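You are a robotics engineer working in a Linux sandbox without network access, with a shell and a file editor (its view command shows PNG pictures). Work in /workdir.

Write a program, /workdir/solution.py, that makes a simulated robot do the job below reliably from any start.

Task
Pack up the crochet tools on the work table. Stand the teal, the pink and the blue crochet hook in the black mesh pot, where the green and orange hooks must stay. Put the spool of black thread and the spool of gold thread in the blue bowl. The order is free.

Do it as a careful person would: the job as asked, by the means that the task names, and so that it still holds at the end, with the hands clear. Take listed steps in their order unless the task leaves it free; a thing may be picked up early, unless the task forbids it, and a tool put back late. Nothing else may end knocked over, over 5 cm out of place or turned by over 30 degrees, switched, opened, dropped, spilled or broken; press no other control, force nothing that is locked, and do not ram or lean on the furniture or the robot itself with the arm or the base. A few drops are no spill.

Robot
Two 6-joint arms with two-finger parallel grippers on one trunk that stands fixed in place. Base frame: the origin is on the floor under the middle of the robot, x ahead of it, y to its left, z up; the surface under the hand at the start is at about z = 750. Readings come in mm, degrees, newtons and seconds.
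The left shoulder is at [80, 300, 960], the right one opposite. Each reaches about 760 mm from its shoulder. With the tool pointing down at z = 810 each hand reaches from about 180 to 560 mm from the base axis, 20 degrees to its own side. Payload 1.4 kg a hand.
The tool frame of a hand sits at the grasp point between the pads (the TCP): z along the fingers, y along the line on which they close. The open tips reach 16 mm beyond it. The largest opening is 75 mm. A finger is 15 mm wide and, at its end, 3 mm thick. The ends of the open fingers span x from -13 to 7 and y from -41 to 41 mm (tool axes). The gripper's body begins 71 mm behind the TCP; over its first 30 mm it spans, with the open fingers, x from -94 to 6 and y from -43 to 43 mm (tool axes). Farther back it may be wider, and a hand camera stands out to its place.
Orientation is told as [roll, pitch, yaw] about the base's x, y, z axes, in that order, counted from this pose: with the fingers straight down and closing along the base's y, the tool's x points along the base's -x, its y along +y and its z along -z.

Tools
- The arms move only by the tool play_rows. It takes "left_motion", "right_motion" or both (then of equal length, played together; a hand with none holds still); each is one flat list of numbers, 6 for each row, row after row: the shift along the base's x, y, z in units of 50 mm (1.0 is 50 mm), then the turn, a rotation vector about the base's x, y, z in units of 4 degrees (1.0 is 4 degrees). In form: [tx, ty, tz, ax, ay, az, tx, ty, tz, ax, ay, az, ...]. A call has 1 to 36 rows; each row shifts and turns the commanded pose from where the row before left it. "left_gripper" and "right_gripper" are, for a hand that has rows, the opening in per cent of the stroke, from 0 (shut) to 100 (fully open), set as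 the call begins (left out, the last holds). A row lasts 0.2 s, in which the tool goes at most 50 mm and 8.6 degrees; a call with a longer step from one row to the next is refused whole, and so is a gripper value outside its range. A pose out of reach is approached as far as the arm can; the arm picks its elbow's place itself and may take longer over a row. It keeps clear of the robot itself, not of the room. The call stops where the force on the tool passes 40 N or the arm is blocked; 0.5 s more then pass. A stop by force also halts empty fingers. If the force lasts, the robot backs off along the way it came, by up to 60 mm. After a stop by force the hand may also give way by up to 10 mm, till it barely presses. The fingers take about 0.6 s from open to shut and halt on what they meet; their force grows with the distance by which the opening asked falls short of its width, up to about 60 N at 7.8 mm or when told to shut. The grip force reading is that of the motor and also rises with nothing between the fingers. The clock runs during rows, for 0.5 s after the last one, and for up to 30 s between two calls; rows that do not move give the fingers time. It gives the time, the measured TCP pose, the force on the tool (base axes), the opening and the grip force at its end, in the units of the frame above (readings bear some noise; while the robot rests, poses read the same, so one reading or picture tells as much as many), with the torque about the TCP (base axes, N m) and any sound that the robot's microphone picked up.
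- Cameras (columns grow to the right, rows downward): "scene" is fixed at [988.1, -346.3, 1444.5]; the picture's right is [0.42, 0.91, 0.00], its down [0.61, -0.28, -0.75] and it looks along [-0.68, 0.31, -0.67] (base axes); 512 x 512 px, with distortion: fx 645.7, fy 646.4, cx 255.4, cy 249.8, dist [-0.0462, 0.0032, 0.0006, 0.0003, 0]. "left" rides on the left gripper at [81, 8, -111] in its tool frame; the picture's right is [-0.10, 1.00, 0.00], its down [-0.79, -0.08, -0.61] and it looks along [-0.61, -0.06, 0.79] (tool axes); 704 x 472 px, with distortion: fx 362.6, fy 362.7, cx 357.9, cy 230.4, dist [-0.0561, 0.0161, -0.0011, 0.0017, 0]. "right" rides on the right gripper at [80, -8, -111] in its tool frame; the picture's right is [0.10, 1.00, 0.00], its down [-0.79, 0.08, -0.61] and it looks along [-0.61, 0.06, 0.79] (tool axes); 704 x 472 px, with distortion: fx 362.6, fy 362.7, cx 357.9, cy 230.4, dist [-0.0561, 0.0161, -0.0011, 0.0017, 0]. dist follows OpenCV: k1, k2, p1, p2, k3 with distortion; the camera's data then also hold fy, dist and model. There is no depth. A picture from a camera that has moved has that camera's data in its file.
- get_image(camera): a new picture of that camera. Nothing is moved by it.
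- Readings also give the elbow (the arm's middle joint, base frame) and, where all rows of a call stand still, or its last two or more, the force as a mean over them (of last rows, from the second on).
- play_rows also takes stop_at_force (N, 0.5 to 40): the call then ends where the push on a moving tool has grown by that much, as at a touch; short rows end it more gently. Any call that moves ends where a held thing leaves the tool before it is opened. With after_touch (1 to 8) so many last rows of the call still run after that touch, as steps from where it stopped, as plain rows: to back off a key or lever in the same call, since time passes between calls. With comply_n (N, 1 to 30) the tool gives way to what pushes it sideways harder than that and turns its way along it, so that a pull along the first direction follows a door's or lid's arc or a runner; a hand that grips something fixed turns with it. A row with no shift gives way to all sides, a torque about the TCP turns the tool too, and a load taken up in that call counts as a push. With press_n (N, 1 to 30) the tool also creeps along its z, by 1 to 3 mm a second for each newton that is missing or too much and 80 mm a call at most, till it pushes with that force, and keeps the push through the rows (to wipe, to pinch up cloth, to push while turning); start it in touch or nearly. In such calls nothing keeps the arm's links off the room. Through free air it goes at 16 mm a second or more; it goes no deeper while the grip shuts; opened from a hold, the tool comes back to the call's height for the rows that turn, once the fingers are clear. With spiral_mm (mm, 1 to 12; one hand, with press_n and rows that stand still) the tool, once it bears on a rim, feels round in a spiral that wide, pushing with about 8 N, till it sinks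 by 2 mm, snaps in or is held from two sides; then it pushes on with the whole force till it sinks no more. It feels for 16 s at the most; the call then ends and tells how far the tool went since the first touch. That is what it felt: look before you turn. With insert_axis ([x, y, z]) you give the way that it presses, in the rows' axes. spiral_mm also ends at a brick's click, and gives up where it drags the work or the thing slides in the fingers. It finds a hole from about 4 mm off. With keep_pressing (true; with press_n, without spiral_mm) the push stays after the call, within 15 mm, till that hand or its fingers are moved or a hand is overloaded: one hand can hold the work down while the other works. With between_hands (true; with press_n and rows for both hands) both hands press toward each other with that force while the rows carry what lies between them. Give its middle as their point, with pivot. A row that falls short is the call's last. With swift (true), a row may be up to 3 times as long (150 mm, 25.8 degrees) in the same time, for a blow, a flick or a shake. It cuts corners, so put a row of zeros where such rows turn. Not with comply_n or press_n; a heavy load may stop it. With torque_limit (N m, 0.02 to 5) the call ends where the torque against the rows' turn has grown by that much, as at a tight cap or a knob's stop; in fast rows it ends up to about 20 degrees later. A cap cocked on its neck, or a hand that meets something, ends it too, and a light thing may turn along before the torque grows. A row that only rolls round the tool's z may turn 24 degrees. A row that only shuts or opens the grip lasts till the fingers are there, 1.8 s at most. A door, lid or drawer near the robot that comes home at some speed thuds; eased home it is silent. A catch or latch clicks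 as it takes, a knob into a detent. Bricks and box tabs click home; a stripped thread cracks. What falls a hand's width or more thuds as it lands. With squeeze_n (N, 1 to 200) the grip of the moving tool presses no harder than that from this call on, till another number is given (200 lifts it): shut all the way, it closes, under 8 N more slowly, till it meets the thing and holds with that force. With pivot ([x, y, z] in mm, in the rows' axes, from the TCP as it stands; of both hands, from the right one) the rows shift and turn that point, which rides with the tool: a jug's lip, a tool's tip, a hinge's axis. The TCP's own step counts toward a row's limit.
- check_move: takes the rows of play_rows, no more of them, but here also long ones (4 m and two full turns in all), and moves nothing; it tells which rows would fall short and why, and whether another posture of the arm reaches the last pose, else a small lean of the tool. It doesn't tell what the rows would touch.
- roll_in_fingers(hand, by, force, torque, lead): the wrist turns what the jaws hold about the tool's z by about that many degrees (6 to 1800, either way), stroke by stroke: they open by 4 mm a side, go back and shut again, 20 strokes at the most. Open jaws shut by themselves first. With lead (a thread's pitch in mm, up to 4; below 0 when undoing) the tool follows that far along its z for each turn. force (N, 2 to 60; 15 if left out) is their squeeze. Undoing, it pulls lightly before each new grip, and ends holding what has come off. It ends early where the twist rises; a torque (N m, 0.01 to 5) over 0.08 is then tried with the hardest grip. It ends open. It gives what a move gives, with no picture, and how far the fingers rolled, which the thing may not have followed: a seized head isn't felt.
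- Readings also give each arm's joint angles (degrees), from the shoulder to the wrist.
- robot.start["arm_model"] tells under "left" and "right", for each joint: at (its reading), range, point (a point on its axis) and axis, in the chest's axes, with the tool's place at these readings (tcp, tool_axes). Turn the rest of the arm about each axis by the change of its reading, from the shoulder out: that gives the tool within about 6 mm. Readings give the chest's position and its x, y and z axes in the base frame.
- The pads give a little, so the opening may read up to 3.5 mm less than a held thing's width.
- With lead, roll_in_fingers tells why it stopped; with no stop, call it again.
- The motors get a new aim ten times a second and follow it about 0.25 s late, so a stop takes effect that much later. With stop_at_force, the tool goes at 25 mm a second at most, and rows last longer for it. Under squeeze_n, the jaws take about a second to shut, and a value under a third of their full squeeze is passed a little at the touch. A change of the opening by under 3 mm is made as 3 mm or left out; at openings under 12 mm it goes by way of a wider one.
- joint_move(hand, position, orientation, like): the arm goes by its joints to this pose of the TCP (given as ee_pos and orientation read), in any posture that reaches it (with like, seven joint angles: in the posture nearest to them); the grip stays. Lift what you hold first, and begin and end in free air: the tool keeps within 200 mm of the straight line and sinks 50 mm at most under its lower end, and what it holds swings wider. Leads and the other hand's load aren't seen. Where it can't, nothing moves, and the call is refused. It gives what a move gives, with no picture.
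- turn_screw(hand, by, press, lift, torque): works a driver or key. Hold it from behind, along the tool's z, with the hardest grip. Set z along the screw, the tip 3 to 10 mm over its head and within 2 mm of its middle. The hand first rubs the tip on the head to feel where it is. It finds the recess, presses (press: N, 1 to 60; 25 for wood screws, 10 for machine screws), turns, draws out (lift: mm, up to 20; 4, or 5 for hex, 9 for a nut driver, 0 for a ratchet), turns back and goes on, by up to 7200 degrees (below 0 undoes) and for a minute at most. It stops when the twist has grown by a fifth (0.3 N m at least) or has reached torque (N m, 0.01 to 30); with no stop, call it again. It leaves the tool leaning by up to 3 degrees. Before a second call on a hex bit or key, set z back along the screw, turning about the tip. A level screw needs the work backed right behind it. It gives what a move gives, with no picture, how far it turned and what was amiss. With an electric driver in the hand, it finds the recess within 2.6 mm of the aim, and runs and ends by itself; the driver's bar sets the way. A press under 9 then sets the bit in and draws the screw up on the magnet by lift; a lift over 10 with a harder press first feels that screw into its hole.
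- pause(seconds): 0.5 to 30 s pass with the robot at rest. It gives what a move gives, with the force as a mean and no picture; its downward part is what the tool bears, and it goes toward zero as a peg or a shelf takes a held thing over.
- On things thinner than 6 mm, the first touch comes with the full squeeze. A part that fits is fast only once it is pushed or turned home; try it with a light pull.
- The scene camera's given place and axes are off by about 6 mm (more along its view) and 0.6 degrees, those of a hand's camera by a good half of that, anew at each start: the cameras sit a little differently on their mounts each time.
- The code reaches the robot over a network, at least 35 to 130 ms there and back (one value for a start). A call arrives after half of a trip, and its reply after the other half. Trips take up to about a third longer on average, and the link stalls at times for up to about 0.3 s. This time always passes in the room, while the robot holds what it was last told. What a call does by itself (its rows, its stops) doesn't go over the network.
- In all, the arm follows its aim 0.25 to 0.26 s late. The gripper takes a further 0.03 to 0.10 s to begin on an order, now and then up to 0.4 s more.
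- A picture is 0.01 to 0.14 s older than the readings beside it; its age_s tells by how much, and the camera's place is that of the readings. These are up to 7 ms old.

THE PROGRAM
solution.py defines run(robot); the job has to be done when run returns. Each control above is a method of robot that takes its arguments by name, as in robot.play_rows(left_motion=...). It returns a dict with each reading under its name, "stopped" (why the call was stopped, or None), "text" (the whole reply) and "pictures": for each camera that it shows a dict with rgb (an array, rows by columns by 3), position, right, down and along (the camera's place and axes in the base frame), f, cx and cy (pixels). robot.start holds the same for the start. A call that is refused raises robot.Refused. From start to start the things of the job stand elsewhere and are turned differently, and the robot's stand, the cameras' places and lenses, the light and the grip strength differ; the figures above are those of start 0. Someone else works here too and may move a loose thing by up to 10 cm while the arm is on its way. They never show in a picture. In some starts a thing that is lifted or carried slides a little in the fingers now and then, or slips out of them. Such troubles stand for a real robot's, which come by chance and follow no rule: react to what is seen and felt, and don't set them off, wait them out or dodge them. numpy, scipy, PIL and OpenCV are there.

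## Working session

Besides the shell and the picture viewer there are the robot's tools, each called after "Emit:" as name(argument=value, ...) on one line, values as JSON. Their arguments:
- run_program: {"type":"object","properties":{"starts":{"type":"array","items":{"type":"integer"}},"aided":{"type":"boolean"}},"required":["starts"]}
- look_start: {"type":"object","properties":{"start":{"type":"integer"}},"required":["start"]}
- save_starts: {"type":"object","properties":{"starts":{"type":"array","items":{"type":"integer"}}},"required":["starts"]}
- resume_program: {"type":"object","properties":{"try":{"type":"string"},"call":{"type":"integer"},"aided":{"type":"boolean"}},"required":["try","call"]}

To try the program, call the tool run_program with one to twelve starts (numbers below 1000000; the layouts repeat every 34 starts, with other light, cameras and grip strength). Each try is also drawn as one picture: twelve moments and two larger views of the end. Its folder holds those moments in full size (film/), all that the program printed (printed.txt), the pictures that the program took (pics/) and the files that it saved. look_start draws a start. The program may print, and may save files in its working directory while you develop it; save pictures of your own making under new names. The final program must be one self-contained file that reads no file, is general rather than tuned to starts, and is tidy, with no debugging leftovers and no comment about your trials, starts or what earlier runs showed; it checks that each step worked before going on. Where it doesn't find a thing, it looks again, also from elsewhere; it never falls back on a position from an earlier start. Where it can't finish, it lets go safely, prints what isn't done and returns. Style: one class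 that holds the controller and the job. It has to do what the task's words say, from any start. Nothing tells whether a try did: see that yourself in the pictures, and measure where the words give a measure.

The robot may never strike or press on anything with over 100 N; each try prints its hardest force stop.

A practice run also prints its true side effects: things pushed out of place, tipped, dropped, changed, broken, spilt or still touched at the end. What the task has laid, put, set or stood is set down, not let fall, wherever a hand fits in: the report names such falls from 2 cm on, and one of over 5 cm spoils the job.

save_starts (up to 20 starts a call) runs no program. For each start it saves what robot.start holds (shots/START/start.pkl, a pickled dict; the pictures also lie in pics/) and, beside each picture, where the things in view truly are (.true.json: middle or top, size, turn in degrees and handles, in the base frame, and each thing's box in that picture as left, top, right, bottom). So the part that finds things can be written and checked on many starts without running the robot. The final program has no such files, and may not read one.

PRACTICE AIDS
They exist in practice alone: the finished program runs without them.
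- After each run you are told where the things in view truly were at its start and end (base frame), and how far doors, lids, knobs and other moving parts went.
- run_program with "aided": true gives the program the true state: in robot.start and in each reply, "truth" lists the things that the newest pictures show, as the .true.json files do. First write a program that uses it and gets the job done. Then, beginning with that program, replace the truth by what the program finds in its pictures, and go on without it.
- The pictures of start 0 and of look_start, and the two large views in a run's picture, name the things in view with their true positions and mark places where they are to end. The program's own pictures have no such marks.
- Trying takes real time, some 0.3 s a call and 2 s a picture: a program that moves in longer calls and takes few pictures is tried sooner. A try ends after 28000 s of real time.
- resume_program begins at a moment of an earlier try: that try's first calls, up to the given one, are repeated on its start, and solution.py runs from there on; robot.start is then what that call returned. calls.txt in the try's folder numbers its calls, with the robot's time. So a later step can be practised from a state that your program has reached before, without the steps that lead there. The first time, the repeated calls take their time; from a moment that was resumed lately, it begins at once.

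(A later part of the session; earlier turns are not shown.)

```bash
cd /workdir && cat src/a_head.py src/b_kin.py
```

```text
"""Pack up the crochet tools: three hooks into the mesh pot, two spools into the blue bowl.

The robot first photographs the table with both hand cameras and calibrates its arms on the
cloth's texture. Every grasp and every release is then planned against what the cameras show,
looked at again from close by, and checked afterwards. Units are mm and degrees, in the base frame.
"""
from types import SimpleNamespace as Record

import cv2
import numpy as np
from scipy import ndimage
from scipy.optimize import least_squares, minimize
from scipy.spatial.transform import Rotation

TABLE = 750.0
UP = np.array([0.0, 0.0, 1.0])

# ---------------------------------------------------------------- the arms

SIDE = {"left": 1, "right": -1}
OTHER = {"left": "right", "right": "left"}
STROKE = 75.0
UPPER_ARM, FOREARM, WRIST, STRAIGHT_ELBOW = 264.0, 252.25, 74.0, 13.76
WRIST_TO_TCP = np.array([44.0, 0.0, 166.3])
JOINT_LOW = np.array([-148.0, -88.0, STRAIGHT_ELBOW, -88.0, 2.0, -118.0])
JOINT_HIGH = np.array([173.0, 118.0, 175.0, 88.0, 178.0, 118.0])
FINGERS_DOWN = np.diag([-1.0, 1.0, -1.0])
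LINK_WEIGHTS = np.array([13.7, 9.8, 4.9, 3.9, 6.9])

# An arm's calibration: 6 joint offsets, 3 for the shift of its foot, 4 for the sag of joints
# 2 to 5 per N m, and 6 for the seat of its camera. These are the prior's mean and spread.
ARM_MEAN = np.array([0.0] * 9 + [0.04, 0.13, 0.35, 0.55] + [0.0] * 6)
ARM_SPREAD = np.array([1, 1, 1, 3, 3, 3, 12, 8, 5, 0.02, 0.06, 0.15, 0.2, 0.7, 0.5, 0.9, 0.35, 0.35, 0.35])


def unit(v):
    return v / np.maximum(np.linalg.norm(v, axis=-1, keepdims=True), 1e-9)


def turn(axis, degrees):
    """Rotation matrices about the x, y or z axis (0, 1, 2)."""
    a = np.radians(degrees)
    i, j = (axis + 1) % 3, (axis + 2) % 3
    m = np.zeros(np.shape(a) + (3, 3))
    m[..., axis, axis] = 1
    m[..., i, i] = m[..., j, j] = np.cos(a)
    m[..., j, i] = np.sin(a)
    m[..., i, j] = -np.sin(a)
    return m


def from_rotvec(degrees):
    return Rotation.from_rotvec(degrees, degrees=True).as_matrix()


def to_rotvec(matrix):
    return Rotation.from_matrix(matrix).as_rotvec(degrees=True)


def attitude(heading, pitch=0.0, bank=0.0, roll=0.0):
    """Tool axes for fingers that lean from straight down toward a heading, the camera behind them."""
    return turn(2, heading) @ turn(0, bank) @ turn(1, np.negative(pitch)) @ FINGERS_DOWN @ turn(2, roll)


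def foot(hand):
    return np.array([60.0, 300.0 * SIDE[hand], 960.0])


def chain(hand, q):
    """Shoulder, elbow, wrist joint, wrist centre and TCP, the wrist's axes and the tool's axes."""
    q1, q2, q3, q4, q5, q6 = np.moveaxis(q, -1, 0)
    swing = turn(2, -SIDE[hand] * q1)
    wrist_axes = swing @ turn(1, q2 + q3 + q4)
    tool = wrist_axes @ turn(0, -SIDE[hand] * (q5 - 90)) @ turn(2, -SIDE[hand] * q6)
    links = [foot(hand) + 20 * swing[..., 0], UPPER_ARM * (swing @ turn(1, q2))[..., 2],
             FOREARM * (swing @ turn(1, q2 + q3 - STRAIGHT_ELBOW))[..., 2],
             WRIST * wrist_axes[..., 2], tool @ WRIST_TO_TCP]
    return np.cumsum(np.stack(links, -2), -2), wrist_axes, tool


def forward(hand, q):
    points, _, tool = chain(hand, q)
    return points[..., 4, :], tool


def inverse(hand, p, axes):
    """Joint angles for a tool pose; out of reach, the elbow's angle lies below its range."""
    w = p - axes @ WRIST_TO_TCP - foot(hand)
    swing = np.degrees(np.arctan2(w[..., 1], w[..., 0]))
    m = turn(2, -swing) @ axes
    pitch = np.arctan2(m[..., 0, 2], m[..., 2, 2]) % (2 * np.pi)
    out = np.hypot(w[..., 0], w[..., 1]) - 20 - WRIST * np.sin(pitch)
    rise = w[..., 2] - WRIST * np.cos(pitch)
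    cosine = (out ** 2 + rise ** 2 - UPPER_ARM ** 2 - FOREARM ** 2) / (2 * UPPER_ARM * FOREARM)
    bend = np.arccos(np.clip(cosine, -1, 1)) - np.sqrt(2 * np.maximum(cosine - 1, 0))
    lift = np.arctan2(out, rise) - np.arctan2(FOREARM * np.sin(bend), UPPER_ARM + FOREARM * np.cos(bend))
    q2, q3 = np.degrees(lift), np.degrees(bend) + STRAIGHT_ELBOW
    q5 = 90 + SIDE[hand] * np.degrees(np.arcsin(np.clip(m[..., 1, 2], -1, 1)))
    q6 = -SIDE[hand] * np.degrees(np.arctan2(m[..., 1, 0], m[..., 1, 1]))
    return np.stack([-SIDE[hand] * swing, q2, q3, np.degrees(pitch) - q2 - q3, q5, q6], -1)


def joint_margin(q):
    return np.minimum(q - JOINT_LOW, JOINT_HIGH - q).min(-1)


def joint_error(hand, q, calibration):
    """How far the links stand from the motors' readings: fixed offsets and sag under their weight."""
    points, wrist_axes, tool = chain(hand, q)
    masses = np.concatenate([(points[..., :3, :] + points[..., 1:4, :]) / 2, points[..., 3:4, :],
                             (points[..., 4, :] + tool @ [-40.0, 0, -95])[..., None, :]], -2)
    error = np.zeros(np.shape(q)) + calibration[:6]
    for j in range(4):
        axis = wrist_axes[..., 1] if j < 3 else -SIDE[hand] * wrist_axes[..., 0]
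        moment = (LINK_WEIGHTS[j:, None] * (masses[..., j:, :] - points[..., j:j + 1, :])).sum(-2) / 1000
        error[..., j + 1] += calibration[9 + j] * (moment[..., 0] * axis[..., 1] - moment[..., 1] * axis[..., 0])
    return error


def true_pose(hand, q, calibration):
    p, axes = forward(hand, q + joint_error(hand, q, calibration))
    return p + calibration[6:9], axes


def motor_angles(hand, p, axes, calibration):
    q = inverse(hand, p - calibration[6:9], axes)
    return q - joint_error(hand, q - calibration[:6], calibration)
```

```bash
cd /workdir && cat src/c_cam.py
```

```text
# ---------------------------------------------------------------- cameras

# Hull of one finger, measured from its pad, and the outlines of both as the left camera sees them.
FINGER_HULL = np.array([(7, 0, 17), (7, 3.5, 16), (7, 10, -14), (7, 25, -54), (7, 25, -72), (7, 2, -72),
                        (-6, 0, 17), (-13, 0, 13), (-60, 2, -30), (-94, 2, -50), (-94, 25, -72)], float)
FINGER_OUTLINES = [
    [(6, -40.8, 15.4), (6, -43, 6), (6, -45.3, -7.5), (6, -46.6, -12.7), (6, -50.7, -21.2), (6, -54.8, -29.8)],
    [(6, 40.5, 13.9), (6, 42.4, 1.5), (6, 45, -10.6), (6, 47.1, -16.7), (6, 51.7, -28.7)],
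    [(4.5, -37.5, 16.4), (-1.6, -37.5, 15.7), (-8.1, -38, 13.8), (-18.2, -38.7, 5.5), (-36.5, -40, -12.4)],
    [(4.1, 37.5, 17.7), (-5.3, 37.5, 18.7), (-15.1, 38, 13.9), (-25.4, 38.7, 5.7), (-41.7, 40, -11.4)]]


def nominal_seat(hand):
    """Place and axes (right, down, along) of a hand's camera in the tool frame."""
    s = SIDE[hand]
    axes = [[-0.0974 * s, -0.787, -0.6092], [0.9952, -0.077 * s, -0.0597 * s], [0, -0.6122, 0.7907]]
    return np.array([80.45, 7.9 * s, -111.5]), Rotation.from_matrix(axes).as_matrix()


def make_view(name, picture):
    axes = Rotation.from_matrix(np.column_stack([picture[k] for k in ("right", "down", "along")])).as_matrix()
    lens = np.array([[picture["f"], 0, picture["cx"]], [0, picture.get("fy", picture["f"]), picture["cy"]], [0, 0, 1.0]])
    return Record(name=name, rgb=np.asarray(picture["rgb"]), place=np.array(picture["position"], float), axes=axes,
                  lens=lens, dist=np.array(picture.get("dist", np.zeros(5)), float))


def project(view, points):
    """Pixels of points; what lies behind or far beside the camera lands outside the picture."""
    c = (points - view.place) @ view.axes
    depth = np.maximum(c[..., 2], 0.6 * np.hypot(c[..., 0], c[..., 1]) + 1e-6)
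    x, y = c[..., 0] / depth, c[..., 1] / depth
    k1, k2, p1, p2, k3 = view.dist
    r2 = x * x + y * y
    gain = 1 + r2 * (k1 + r2 * (k2 + r2 * k3))
    u = x * gain + 2 * p1 * x * y + p2 * (r2 + 2 * x * x)
    v = y * gain + 2 * p2 * x * y + p1 * (r2 + 2 * y * y)
    return np.stack([view.lens[0, 0] * u + view.lens[0, 2], view.lens[1, 1] * v + view.lens[1, 2]], -1)


def rays(view, pixels):
    flat = cv2.undistortPoints(np.asarray(pixels, float).reshape(-1, 1, 2), view.lens, view.dist)[:, 0]
    return unit(np.column_stack([flat, np.ones(len(flat))]) @ view.axes.T)


def meet_plane(origin, directions, point, normal=UP):
    return origin + directions * (((point - origin) @ normal) / (directions @ normal))[..., None]


def sample(image, pixels):
    """The image's values at pixels of any shape; 0 outside."""
    flat = pixels.reshape(-1, 2).astype(np.float32)
    rows = np.resize(flat, (-(-len(flat) // 512), 512, 2))
    values = cv2.remap(image, rows, None, cv2.INTER_LINEAR)
    return values.reshape((-1,) + image.shape[2:])[:len(flat)].reshape(pixels.shape[:-1] + image.shape[2:])


def blur(image, sigma):
    return cv2.GaussianBlur(image, (0, 0), sigma)


def fill_hull(mask, view, points):
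    ahead = (points - view.place) @ view.axes[:, 2] > 5
    if ahead.sum() > 2:
        cv2.fillConvexPoly(mask, cv2.convexHull(project(view, points[ahead]).astype(np.int32)), 1)


def robot_mask(view, arms, margin):
    """1 where the robot hides the room; arms maps a hand to its joint points, tool axes and opening."""
    mask = np.zeros(view.rgb.shape[:2], np.uint8)
    ball = unit(np.array(np.meshgrid(*[[-1.0, 0, 1]] * 3)).reshape(3, -1).T)
    for hand, (joints, tool, opening) in arms.items():
        for s in (1, -1):
            fill_hull(mask, view, joints[4] + ((FINGER_HULL + [0, opening / 2, 0]) * [1, s, 1]) @ tool.T)
        body = np.array(np.meshgrid([7.0, -95], [-50.0, 50], [-63.0, -100])).reshape(3, -1).T
        fill_hull(mask, view, joints[4] + body @ tool.T)
        if hand != view.name:
            neck, stalk, lens = joints[4] + np.array([[-44, 0, -100], [-20, 0, -124], [86, 0, -124]]) @ tool.T
            for a, b, radius in [(joints[0], joints[1], 45), (joints[1], joints[2], 45), (joints[2], joints[3], 62),
                                 (joints[3], neck, 42), (stalk, lens, 14)]:
                fill_hull(mask, view, np.vstack([a + radius * ball, b + radius * ball]))
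    return cv2.dilate(mask, np.ones((2 * margin + 1,) * 2, np.uint8))


def seat_from_fingers(hand, views):
    """The camera's place in the tool frame, from the outline of the open fingers, which never moves."""
    slopes = []
    for view in views:
        grey = blur(np.log(view.rgb.mean(2, dtype=np.float32) + 10), 0.8)
        slopes.append(np.hypot(cv2.Sobel(grey, cv2.CV_32F, 1, 0), cv2.Sobel(grey, cv2.CV_32F, 0, 1)))
    edges = np.sqrt(np.minimum(np.median(slopes, 0), 0.8)).astype(np.float32)
    edges -= blur(edges, 5)
    outline = np.vstack([np.linspace(a, b, 8) for line in FINGER_OUTLINES for a, b in zip(line, line[1:])])
    outline[:, 1] *= SIDE[hand]
    place, axes = nominal_seat(hand)
    camera = Record(place=np.zeros(3), axes=axes, lens=views[0].lens, dist=views[0].dist)
    for span, steps, sigma in ((10, 21, 1.5), (1.6, 9, 0.7), (0.4, 9, 0.5)):
        places = place + np.array(np.meshgrid(*[np.linspace(-span, span, steps)] * 3)).reshape(3, -1).T
        place = places[sample(blur(edges, sigma), project(camera, outline - places[:, None])).mean(1).argmax()]
    return place


# ---------------------------------------------------------------- registration on the cloth

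def table_grid(step):
    x, y = np.meshgrid(np.arange(270.0, 920, step), np.arange(-500.0, 500, step), indexing="ij")
    return np.stack([x, y, np.full_like(x, TABLE)], -1)


CLOTH_STEP = 1.5
CLOTH = table_grid(CLOTH_STEP)


def pixel_size(view, points):
    """Length on the table that one pixel covers."""
    return ((points - view.place) ** 2).sum(-1) / max(view.place[2] - TABLE, 1) / view.lens[0, 0]


def cloth_texture(view):
    """The bare cloth's mottling as seen from above, and the weight that each of its cells deserves."""
    smooth = blur(view.rgb.astype(np.float32), 1.2)
    bare = (np.ptp(smooth, axis=2) < 0.22 * (smooth.max(2) + 25)) & (smooth.mean(2) < 115) & (view.hidden == 0)
    bare = cv2.erode(bare.astype(np.uint8), np.ones((5, 5), np.uint8)).astype(np.float32)
    pixels, size = project(view, CLOTH), pixel_size(view, CLOTH)
    valid = ((sample(bare, pixels) > 0.99) & (size < 3.5)).astype(np.float32)
    grey = sample(np.log(blur(view.rgb.mean(2, dtype=np.float32), 0.8) + 12), pixels) * valid
    fine, broad = (blur(grey, sigma) / (blur(valid, sigma) + 1e-4) for sigma in (1.2, 7))
    return np.clip(fine - broad, -0.12, 0.12) * valid, (valid / (1 + size)).astype(np.float32)


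def blend_textures(textures):
    weight = sum(w for _, w in textures)
    return sum(t * w for t, w in textures) / (weight + 1e-6), weight


def match_textures(a, b, radius, step=16, half=16):
    """Pairs of table points at which two textures show the same patch, outliers removed."""
    shared = cv2.blur(((a[1] > 0) & (b[1] > 0)).astype(np.float32), (2 * half + 1,) * 2)
    edge = half + radius
    pairs = []
    for i, j in np.argwhere(shared[edge:-edge:step, edge:-edge:step] > 0.7) * step + edge:
        fit = cv2.matchTemplate(b[0][i - edge:i + edge + 1, j - edge:j + edge + 1],
                                a[0][i - half:i + half + 1, j - half:j + half + 1], cv2.TM_CCOEFF_NORMED)
        r, c = np.unravel_index(fit.argmax(), fit.shape)
        if fit[r, c] > 0.5 and 0 < r < 2 * radius and 0 < c < 2 * radius:
            peak = [k - radius + (f[0] - f[2]) / (2 * (f[0] + f[2] - 2 * f[1]) - 1e-9)
                    for k, f in ((r, fit[r - 1:r + 2, c]), (c, fit[r, c - 1:c + 2]))]
            pairs.append((CLOTH[i, j], CLOTH[i, j] + CLOTH_STEP * np.append(peak, 0)))
    pairs = np.array(pairs).reshape(-1, 2, 3)
    if len(pairs) < 8:
        return pairs[:0]
    warp, inliers = cv2.findHomography(pairs[:, 0, :2].copy(), pairs[:, 1, :2].copy(), cv2.RANSAC, 3.0)
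    return pairs[:0] if warp is None or inliers.sum() < 8 else pairs[inliers.ravel() > 0]


def register(view, reference, radii, spread):
    """Correct a view's pose till its cloth agrees with the reference; False leaves it as it was."""
    place, axes, change = view.place, view.axes, np.zeros(6)
    for radius in radii:
        pairs = match_textures(cloth_texture(view), reference, radius, step=12)
        if len(pairs) < 10:
            view.place, view.axes = place, axes
            return False
        seen = (pairs[:, 0] - view.place) @ view.axes

        def misfit(x):
            hits = meet_plane(place + x[:3], seen @ (from_rotvec(x[3:]) @ axes).T, TABLE * UP)
            return np.append((hits - pairs[:, 1])[:, :2], x / np.repeat(spread, 3))

        change = least_squares(misfit, change, loss="soft_l1").x
        view.place, view.axes = place + change[:3], from_rotvec(change[3:]) @ axes
    return True


def camera_pose(hand, q, seat, calibration):
    p, tool = true_pose(hand, q, calibration)
    return p + tool @ (seat + calibration[13:16]), tool @ from_rotvec(calibration[16:]) @ nominal_seat(hand)[1]


def adjust(views, seats, calibrations, scene_pose):
    """Bundle adjustment of the views' poses and both arms' calibrations over all pairs of views."""
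    textures = [cloth_texture(view) for view in views]
    index, seen, spread = [], [], []
    for a in range(len(views)):
        for b in range(a):
            pairs = match_textures(textures[a], textures[b], 6, step=22)
            index += [(a, b)] * len(pairs)
            seen.append(np.stack([(pairs[:, k] - views[v].place) @ views[v].axes for k, v in enumerate((a, b))], 1))
            spread.append(0.6 + 0.3 * (pixel_size(views[a], pairs[:, 0]) + pixel_size(views[b], pairs[:, 1])))
    index, seen, spread = np.array(index, int).reshape(-1, 2), np.vstack(seen), np.concatenate(spread)
    places, axes = np.array([v.place for v in views]), np.array([v.axes for v in views])
    own = {name: [i for i, v in enumerate(views) if v.name == name] for name in ("scene", *SIDE)}

    def unpack(x):
        change = x[:6 * len(views)].reshape(-1, 6)
        arms = dict(zip(SIDE, x[6 * len(views):].reshape(2, -1)))
        return places + change[:, :3], from_rotvec(change[:, 3:]) @ axes, arms

    def misfit(x):
        place, axis, arms = unpack(x)
        hits = meet_plane(place[index], np.einsum("nkij,nkj->nki", axis[index], seen), TABLE * UP)
        apart = ((hits[:, 0] - hits[:, 1])[:, :2] / spread[:, None]).ravel()
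        terms = [apart / (1 + apart ** 2) ** 0.25]
        for name, rows in own.items():
            if rows and name == "scene":
                terms += [(place[rows] - scene_pose[0]) / 5, to_rotvec(axis[rows] @ scene_pose[1].T) / 0.45]
            elif rows:
                p, a = camera_pose(name, np.array([views[i].q for i in rows]), seats[name], arms[name])
                terms += [(place[rows] - p) / 0.7, to_rotvec(axis[rows] @ a.transpose(0, 2, 1)) / 0.13]
        terms += [(arms[hand] - ARM_MEAN) / ARM_SPREAD for hand in SIDE]
        return np.concatenate([t.ravel() for t in terms])

    start = np.concatenate([np.zeros(6 * len(views)), calibrations["left"], calibrations["right"]])
    place, axis, arms = unpack(least_squares(misfit, start, method="lm", ftol=1e-3, max_nfev=8 * len(start)).x)
    for view, p, a in zip(views, place, axis):
        view.place, view.axes = p, a
    return arms
```

```bash
cd /workdir && cat src/k_ctl.py dev/rec.py dev/e3.py; ls dev runs
```

```text
# ---------------------------------------------------------------- the controller and the job

# Viewpoints of the left hand (TCP, heading, pitch, bank); the right hand takes their mirror images.
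SURVEY = [((430, 290, 960), -75, 0, 5), ((560, 215, 975), -85, 12, 28), ((565, 110, 985), -35, 30, 0),
          ((440, 150, 985), -25, 8, 0), ((400, 60, 950), 10, 0, -15), ((490, 110, 965), 70, 5, -15)]
PARK = ((330, 340, 985), 0, 5, 0)


class Packer:
    def __init__(self, robot):
        self.robot = robot
        self.reading = robot.start
        self.calibration = {hand: ARM_MEAN.copy() for hand in SIDE}
        self.seat = {hand: nominal_seat(hand)[0] for hand in SIDE}
        self.command = {hand: self.read_pose(hand) for hand in SIDE}
        self.opening = {hand: STROKE for hand in SIDE}
        self.cloth = None
        self.scene_pose = None

    # ------------------------------------------------------------ readings

    def read_pose(self, hand):
        axes = Rotation.from_euler("xyz", self.reading[hand + "_orientation"], degrees=True).as_matrix()
        return np.array(self.reading[hand + "_ee_pos"], float), axes @ FINGERS_DOWN

    def joints(self, hand):
        q = inverse(hand, *self.read_pose(hand))
        coarse = np.delete(self.reading[hand + "_joint angles"], 2)
        return q if np.abs(q - coarse).max() < 0.3 else coarse

    def pose(self, hand):
        """Where the tool truly is."""
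        return true_pose(hand, self.joints(hand), self.calibration[hand])

    def width(self, hand):
        return self.reading[hand + "_gripper_width"]

    def solve(self, hand, p, axes):
        return motor_angles(hand, p, axes, self.calibration[hand])

    def skeleton(self, hand, q):
        points, _, tool = chain(hand, q + joint_error(hand, q, self.calibration[hand]))
        return points + self.calibration[hand][6:9], tool

    # ------------------------------------------------------------ motion

    def play(self, hand, path, **options):
        """Command motor poses one row after another; False if the robot stopped on the way."""
        for first in range(0, len(path), 36):
            rows = []
            for p, axes in path[first:first + 36]:
                last_p, last_axes = self.command[hand]
                rows += [*((p - last_p) / 50), *(to_rotvec(axes @ last_axes.T) / 4)]
                self.command[hand] = p, axes
            self.reading = self.robot.play_rows(**{hand + "_motion": [float(v) for v in rows]}, **options)
            if self.reading["stopped"]:
                self.command[hand] = self.read_pose(hand)
                return False
        return True

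    def follow(self, hand, angles, speed=35.0, rest=1):
        """Run through closely spaced joint angles at up to speed mm a row, easing in and out."""
        p, axes = forward(hand, angles)
        steps = np.maximum(np.linalg.norm(np.diff(p, axis=0), axis=1) / speed,
                           np.linalg.norm(to_rotvec(axes[1:] @ axes[:-1].transpose(0, 2, 1)), axis=1) / 7.5)
        clock = np.concatenate([[0], np.cumsum(steps + 1e-6)])
        count = int(np.ceil(clock[-1])) + 2
        pace = np.minimum(np.minimum(np.arange(1, count + 1), np.arange(count, 0, -1)), 3.0)
        times = np.cumsum(pace) / pace.sum() * clock[-1]
        path = list(zip(*forward(hand, np.column_stack([np.interp(times, clock, q) for q in angles.T]))))
        return self.play(hand, path + path[-1:] * rest)

    def commanded_joints(self, hand):
        return np.clip(inverse(hand, *self.command[hand]), JOINT_LOW, JOINT_HIGH)

    def swing(self, hand, p, axes, **options):
        return self.follow(hand, np.linspace(self.commanded_joints(hand), self.solve(hand, p, axes), 40), **options)

    def glide(self, hand, p, axes, speed=15.0):
        """Move the tool in a straight line."""
        start, start_axes = true_pose(hand, self.commanded_joints(hand), self.calibration[hand])
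        t = np.linspace(0, 1, 25)[:, None]
        angles = self.solve(hand, start + t * (p - start), from_rotvec(t * to_rotvec(axes @ start_axes.T)) @ start_axes)
        return self.follow(hand, np.clip(angles, JOINT_LOW, JOINT_HIGH), speed)

    def set_opening(self, hand, opening, **options):
        self.opening[hand] = opening
        return self.play(hand, [self.command[hand]] * 4, **{hand + "_gripper": 100 * opening / STROKE}, **options)

    @staticmethod
    def viewpoint(hand, place):
        (x, y, z), heading, pitch, bank = place
        return np.array([x, y * SIDE[hand], z], float), attitude(heading * SIDE[hand], pitch, bank * SIDE[hand])

    # ------------------------------------------------------------ pictures and calibration

    def photograph(self, name):
        view = make_view(name, self.robot.get_image(camera=name)["pictures"][name])
        view.arms = {hand: (self.joints(hand), self.width(hand)) for hand in SIDE}
        if name in SIDE:
            view.q = self.joints(name)
            view.place, view.axes = camera_pose(name, view.q, self.seat[name], self.calibration[name])
        elif self.scene_pose:
            view.place, view.axes = self.scene_pose
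        self.mask_robot(view, 4 if self.cloth else 14)
        return view

    def mask_robot(self, view, margin):
        view.hidden = robot_mask(view, {hand: (*self.skeleton(hand, q), w) for hand, (q, w) in view.arms.items()}, margin)

    def survey(self):
        """Pictures of the whole table from the scene camera and from all viewpoints of both hands."""
        for hand in SIDE:
            self.swing(hand, *self.viewpoint(hand, PARK))
        views = [self.photograph("scene")]
        for hand in SIDE:
            for place in SURVEY:
                self.swing(hand, *self.viewpoint(hand, place), rest=2)
                views.append(self.photograph(hand))
            self.swing(hand, *self.viewpoint(hand, PARK))
        return views

    def calibrate(self, views):
        scene, waiting = views[0], views[1:]
        stated = scene.place, scene.axes
        for hand in SIDE:
            self.seat[hand] = seat_from_fingers(hand, [view for view in waiting if view.name == hand])
        placed, textures = [scene], [cloth_texture(scene)]
        for _ in range(3):
            for view in list(waiting):
                if register(view, blend_textures(textures), (40, 12, 5), (15, 5)):
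                    waiting = [other for other in waiting if other is not view]
                    placed.append(view)
                    textures.append(cloth_texture(view))
        for _ in range(2):
            self.calibration = adjust(placed, self.seat, self.calibration, stated)
            for view in waiting:
                view.place, view.axes = camera_pose(view.name, view.q, self.seat[view.name], self.calibration[view.name])
            for view in views:
                self.mask_robot(view, 4)
        self.scene_pose = scene.place, scene.axes
        self.cloth = blend_textures([cloth_texture(view) for view in placed])
        self.placed = len(placed)


# ---- development wrapper (not part of the final program)
import pickle as _pickle, time as _time, traceback as _tb
np.set_printoptions(suppress=True, precision=1, linewidth=200)
class Rec:
    def __init__(s, robot):
        s._r = robot; s.start = robot.start; s.Refused = robot.Refused; s.calls = []; s.truth = robot.start.get('truth')
    def __getattr__(s, name):
        f = getattr(s._r, name)
        def g(**kw):
            r = f(**kw); s.truth = r.get('truth', s.truth)
            s.calls.append((name, kw, {k: v for k, v in r.items() if k != 'text'})); return r
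        return g
    def save(s):
        calls = []
        for n, kw, r in s.calls:
            r = dict(r); r['pictures'] = {c: {k: v for k, v in p.items() if k != 'rgb'} for c, p in r.get('pictures', {}).items()}; calls.append((n, kw, r))
        _pickle.dump((s.start, calls), open('rec.pkl', 'wb'))
_LOG = open('log.txt', 'w')
def log(*a): print(*a, file=_LOG, flush=True)
def run(robot):
    r = Rec(robot); m = Packer(r); m.out=[]
    try:
        t=_time.time(); views = m.survey(); t1=_time.time(); m.calibrate(views)
        log('survey',t1-t,'calib',_time.time()-t1,'placed',m.placed)
        for h in SIDE: log(h, m.seat[h], np.array2string(m.calibration[h],precision=2))
        for hand in SIDE:
            s=SIDE[hand]
            for p,a in [((450,120*s,850),attitude(-90*s)),((420,80*s,820),attitude(-90*s,0,0)),((700,90*s,930),attitude(-18*s,55)),((740,60*s,930),attitude(-20*s,72))]:
                p=np.array(p,float)
                if p[2]<900: m.swing(hand,p+[0,0,90],a); m.glide(hand,p,a)
                else: m.swing(hand,p,a)
                log(hand,'target',p,m.solve(hand,p,a))
                for i in range(6):
                    P,A=m.pose(hand); dq=m.solve(hand,p,a)-m.joints(hand)
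                    log('   err',P-p,to_rotvec(A@a.T),'dq',dq,'cmd-read',m.commanded_joints(hand)-m.joints(hand))
                    c,ca=m.command[hand]; m.play(hand,[(c+p-P,a@A.T@ca)]*2)
                v=m.photograph(hand); p0,a0=v.place,v.axes; ok=register(v,m.cloth,(8,4),(4,1))
                P,A=m.pose(hand); D=v.axes@a0.T
                log('   registered',ok,v.place-p0,np.array2string(to_rotvec(D),precision=2),'tcp',v.place+D@(P-p0)-P)
                if p[2]<900: m.glide(hand,p+[0,0,90],a)
            m.swing(hand,*m.viewpoint(hand,PARK))
    except Exception: log(_tb.format_exc()); print('EXC')
    r.save()
dev:
cam.py
e1.py
e2.py
e3.py
edge_left.npy
edge_right.npy
fitmodel.py
kin.py
lay.py
loc.py
m0.png
m1.png
maps.py
maps0.png
maps1.png
mont.py
mover.py
o.png
pnp.py
pnp_005_start2.pkl
poses_2.pkl
poses_3.pkl
poses_9.pkl
rec.py
sheet.py

runs:
003_start0
004_start7
005_start2
005_start3
005_start9
006_start12
006_start4
```

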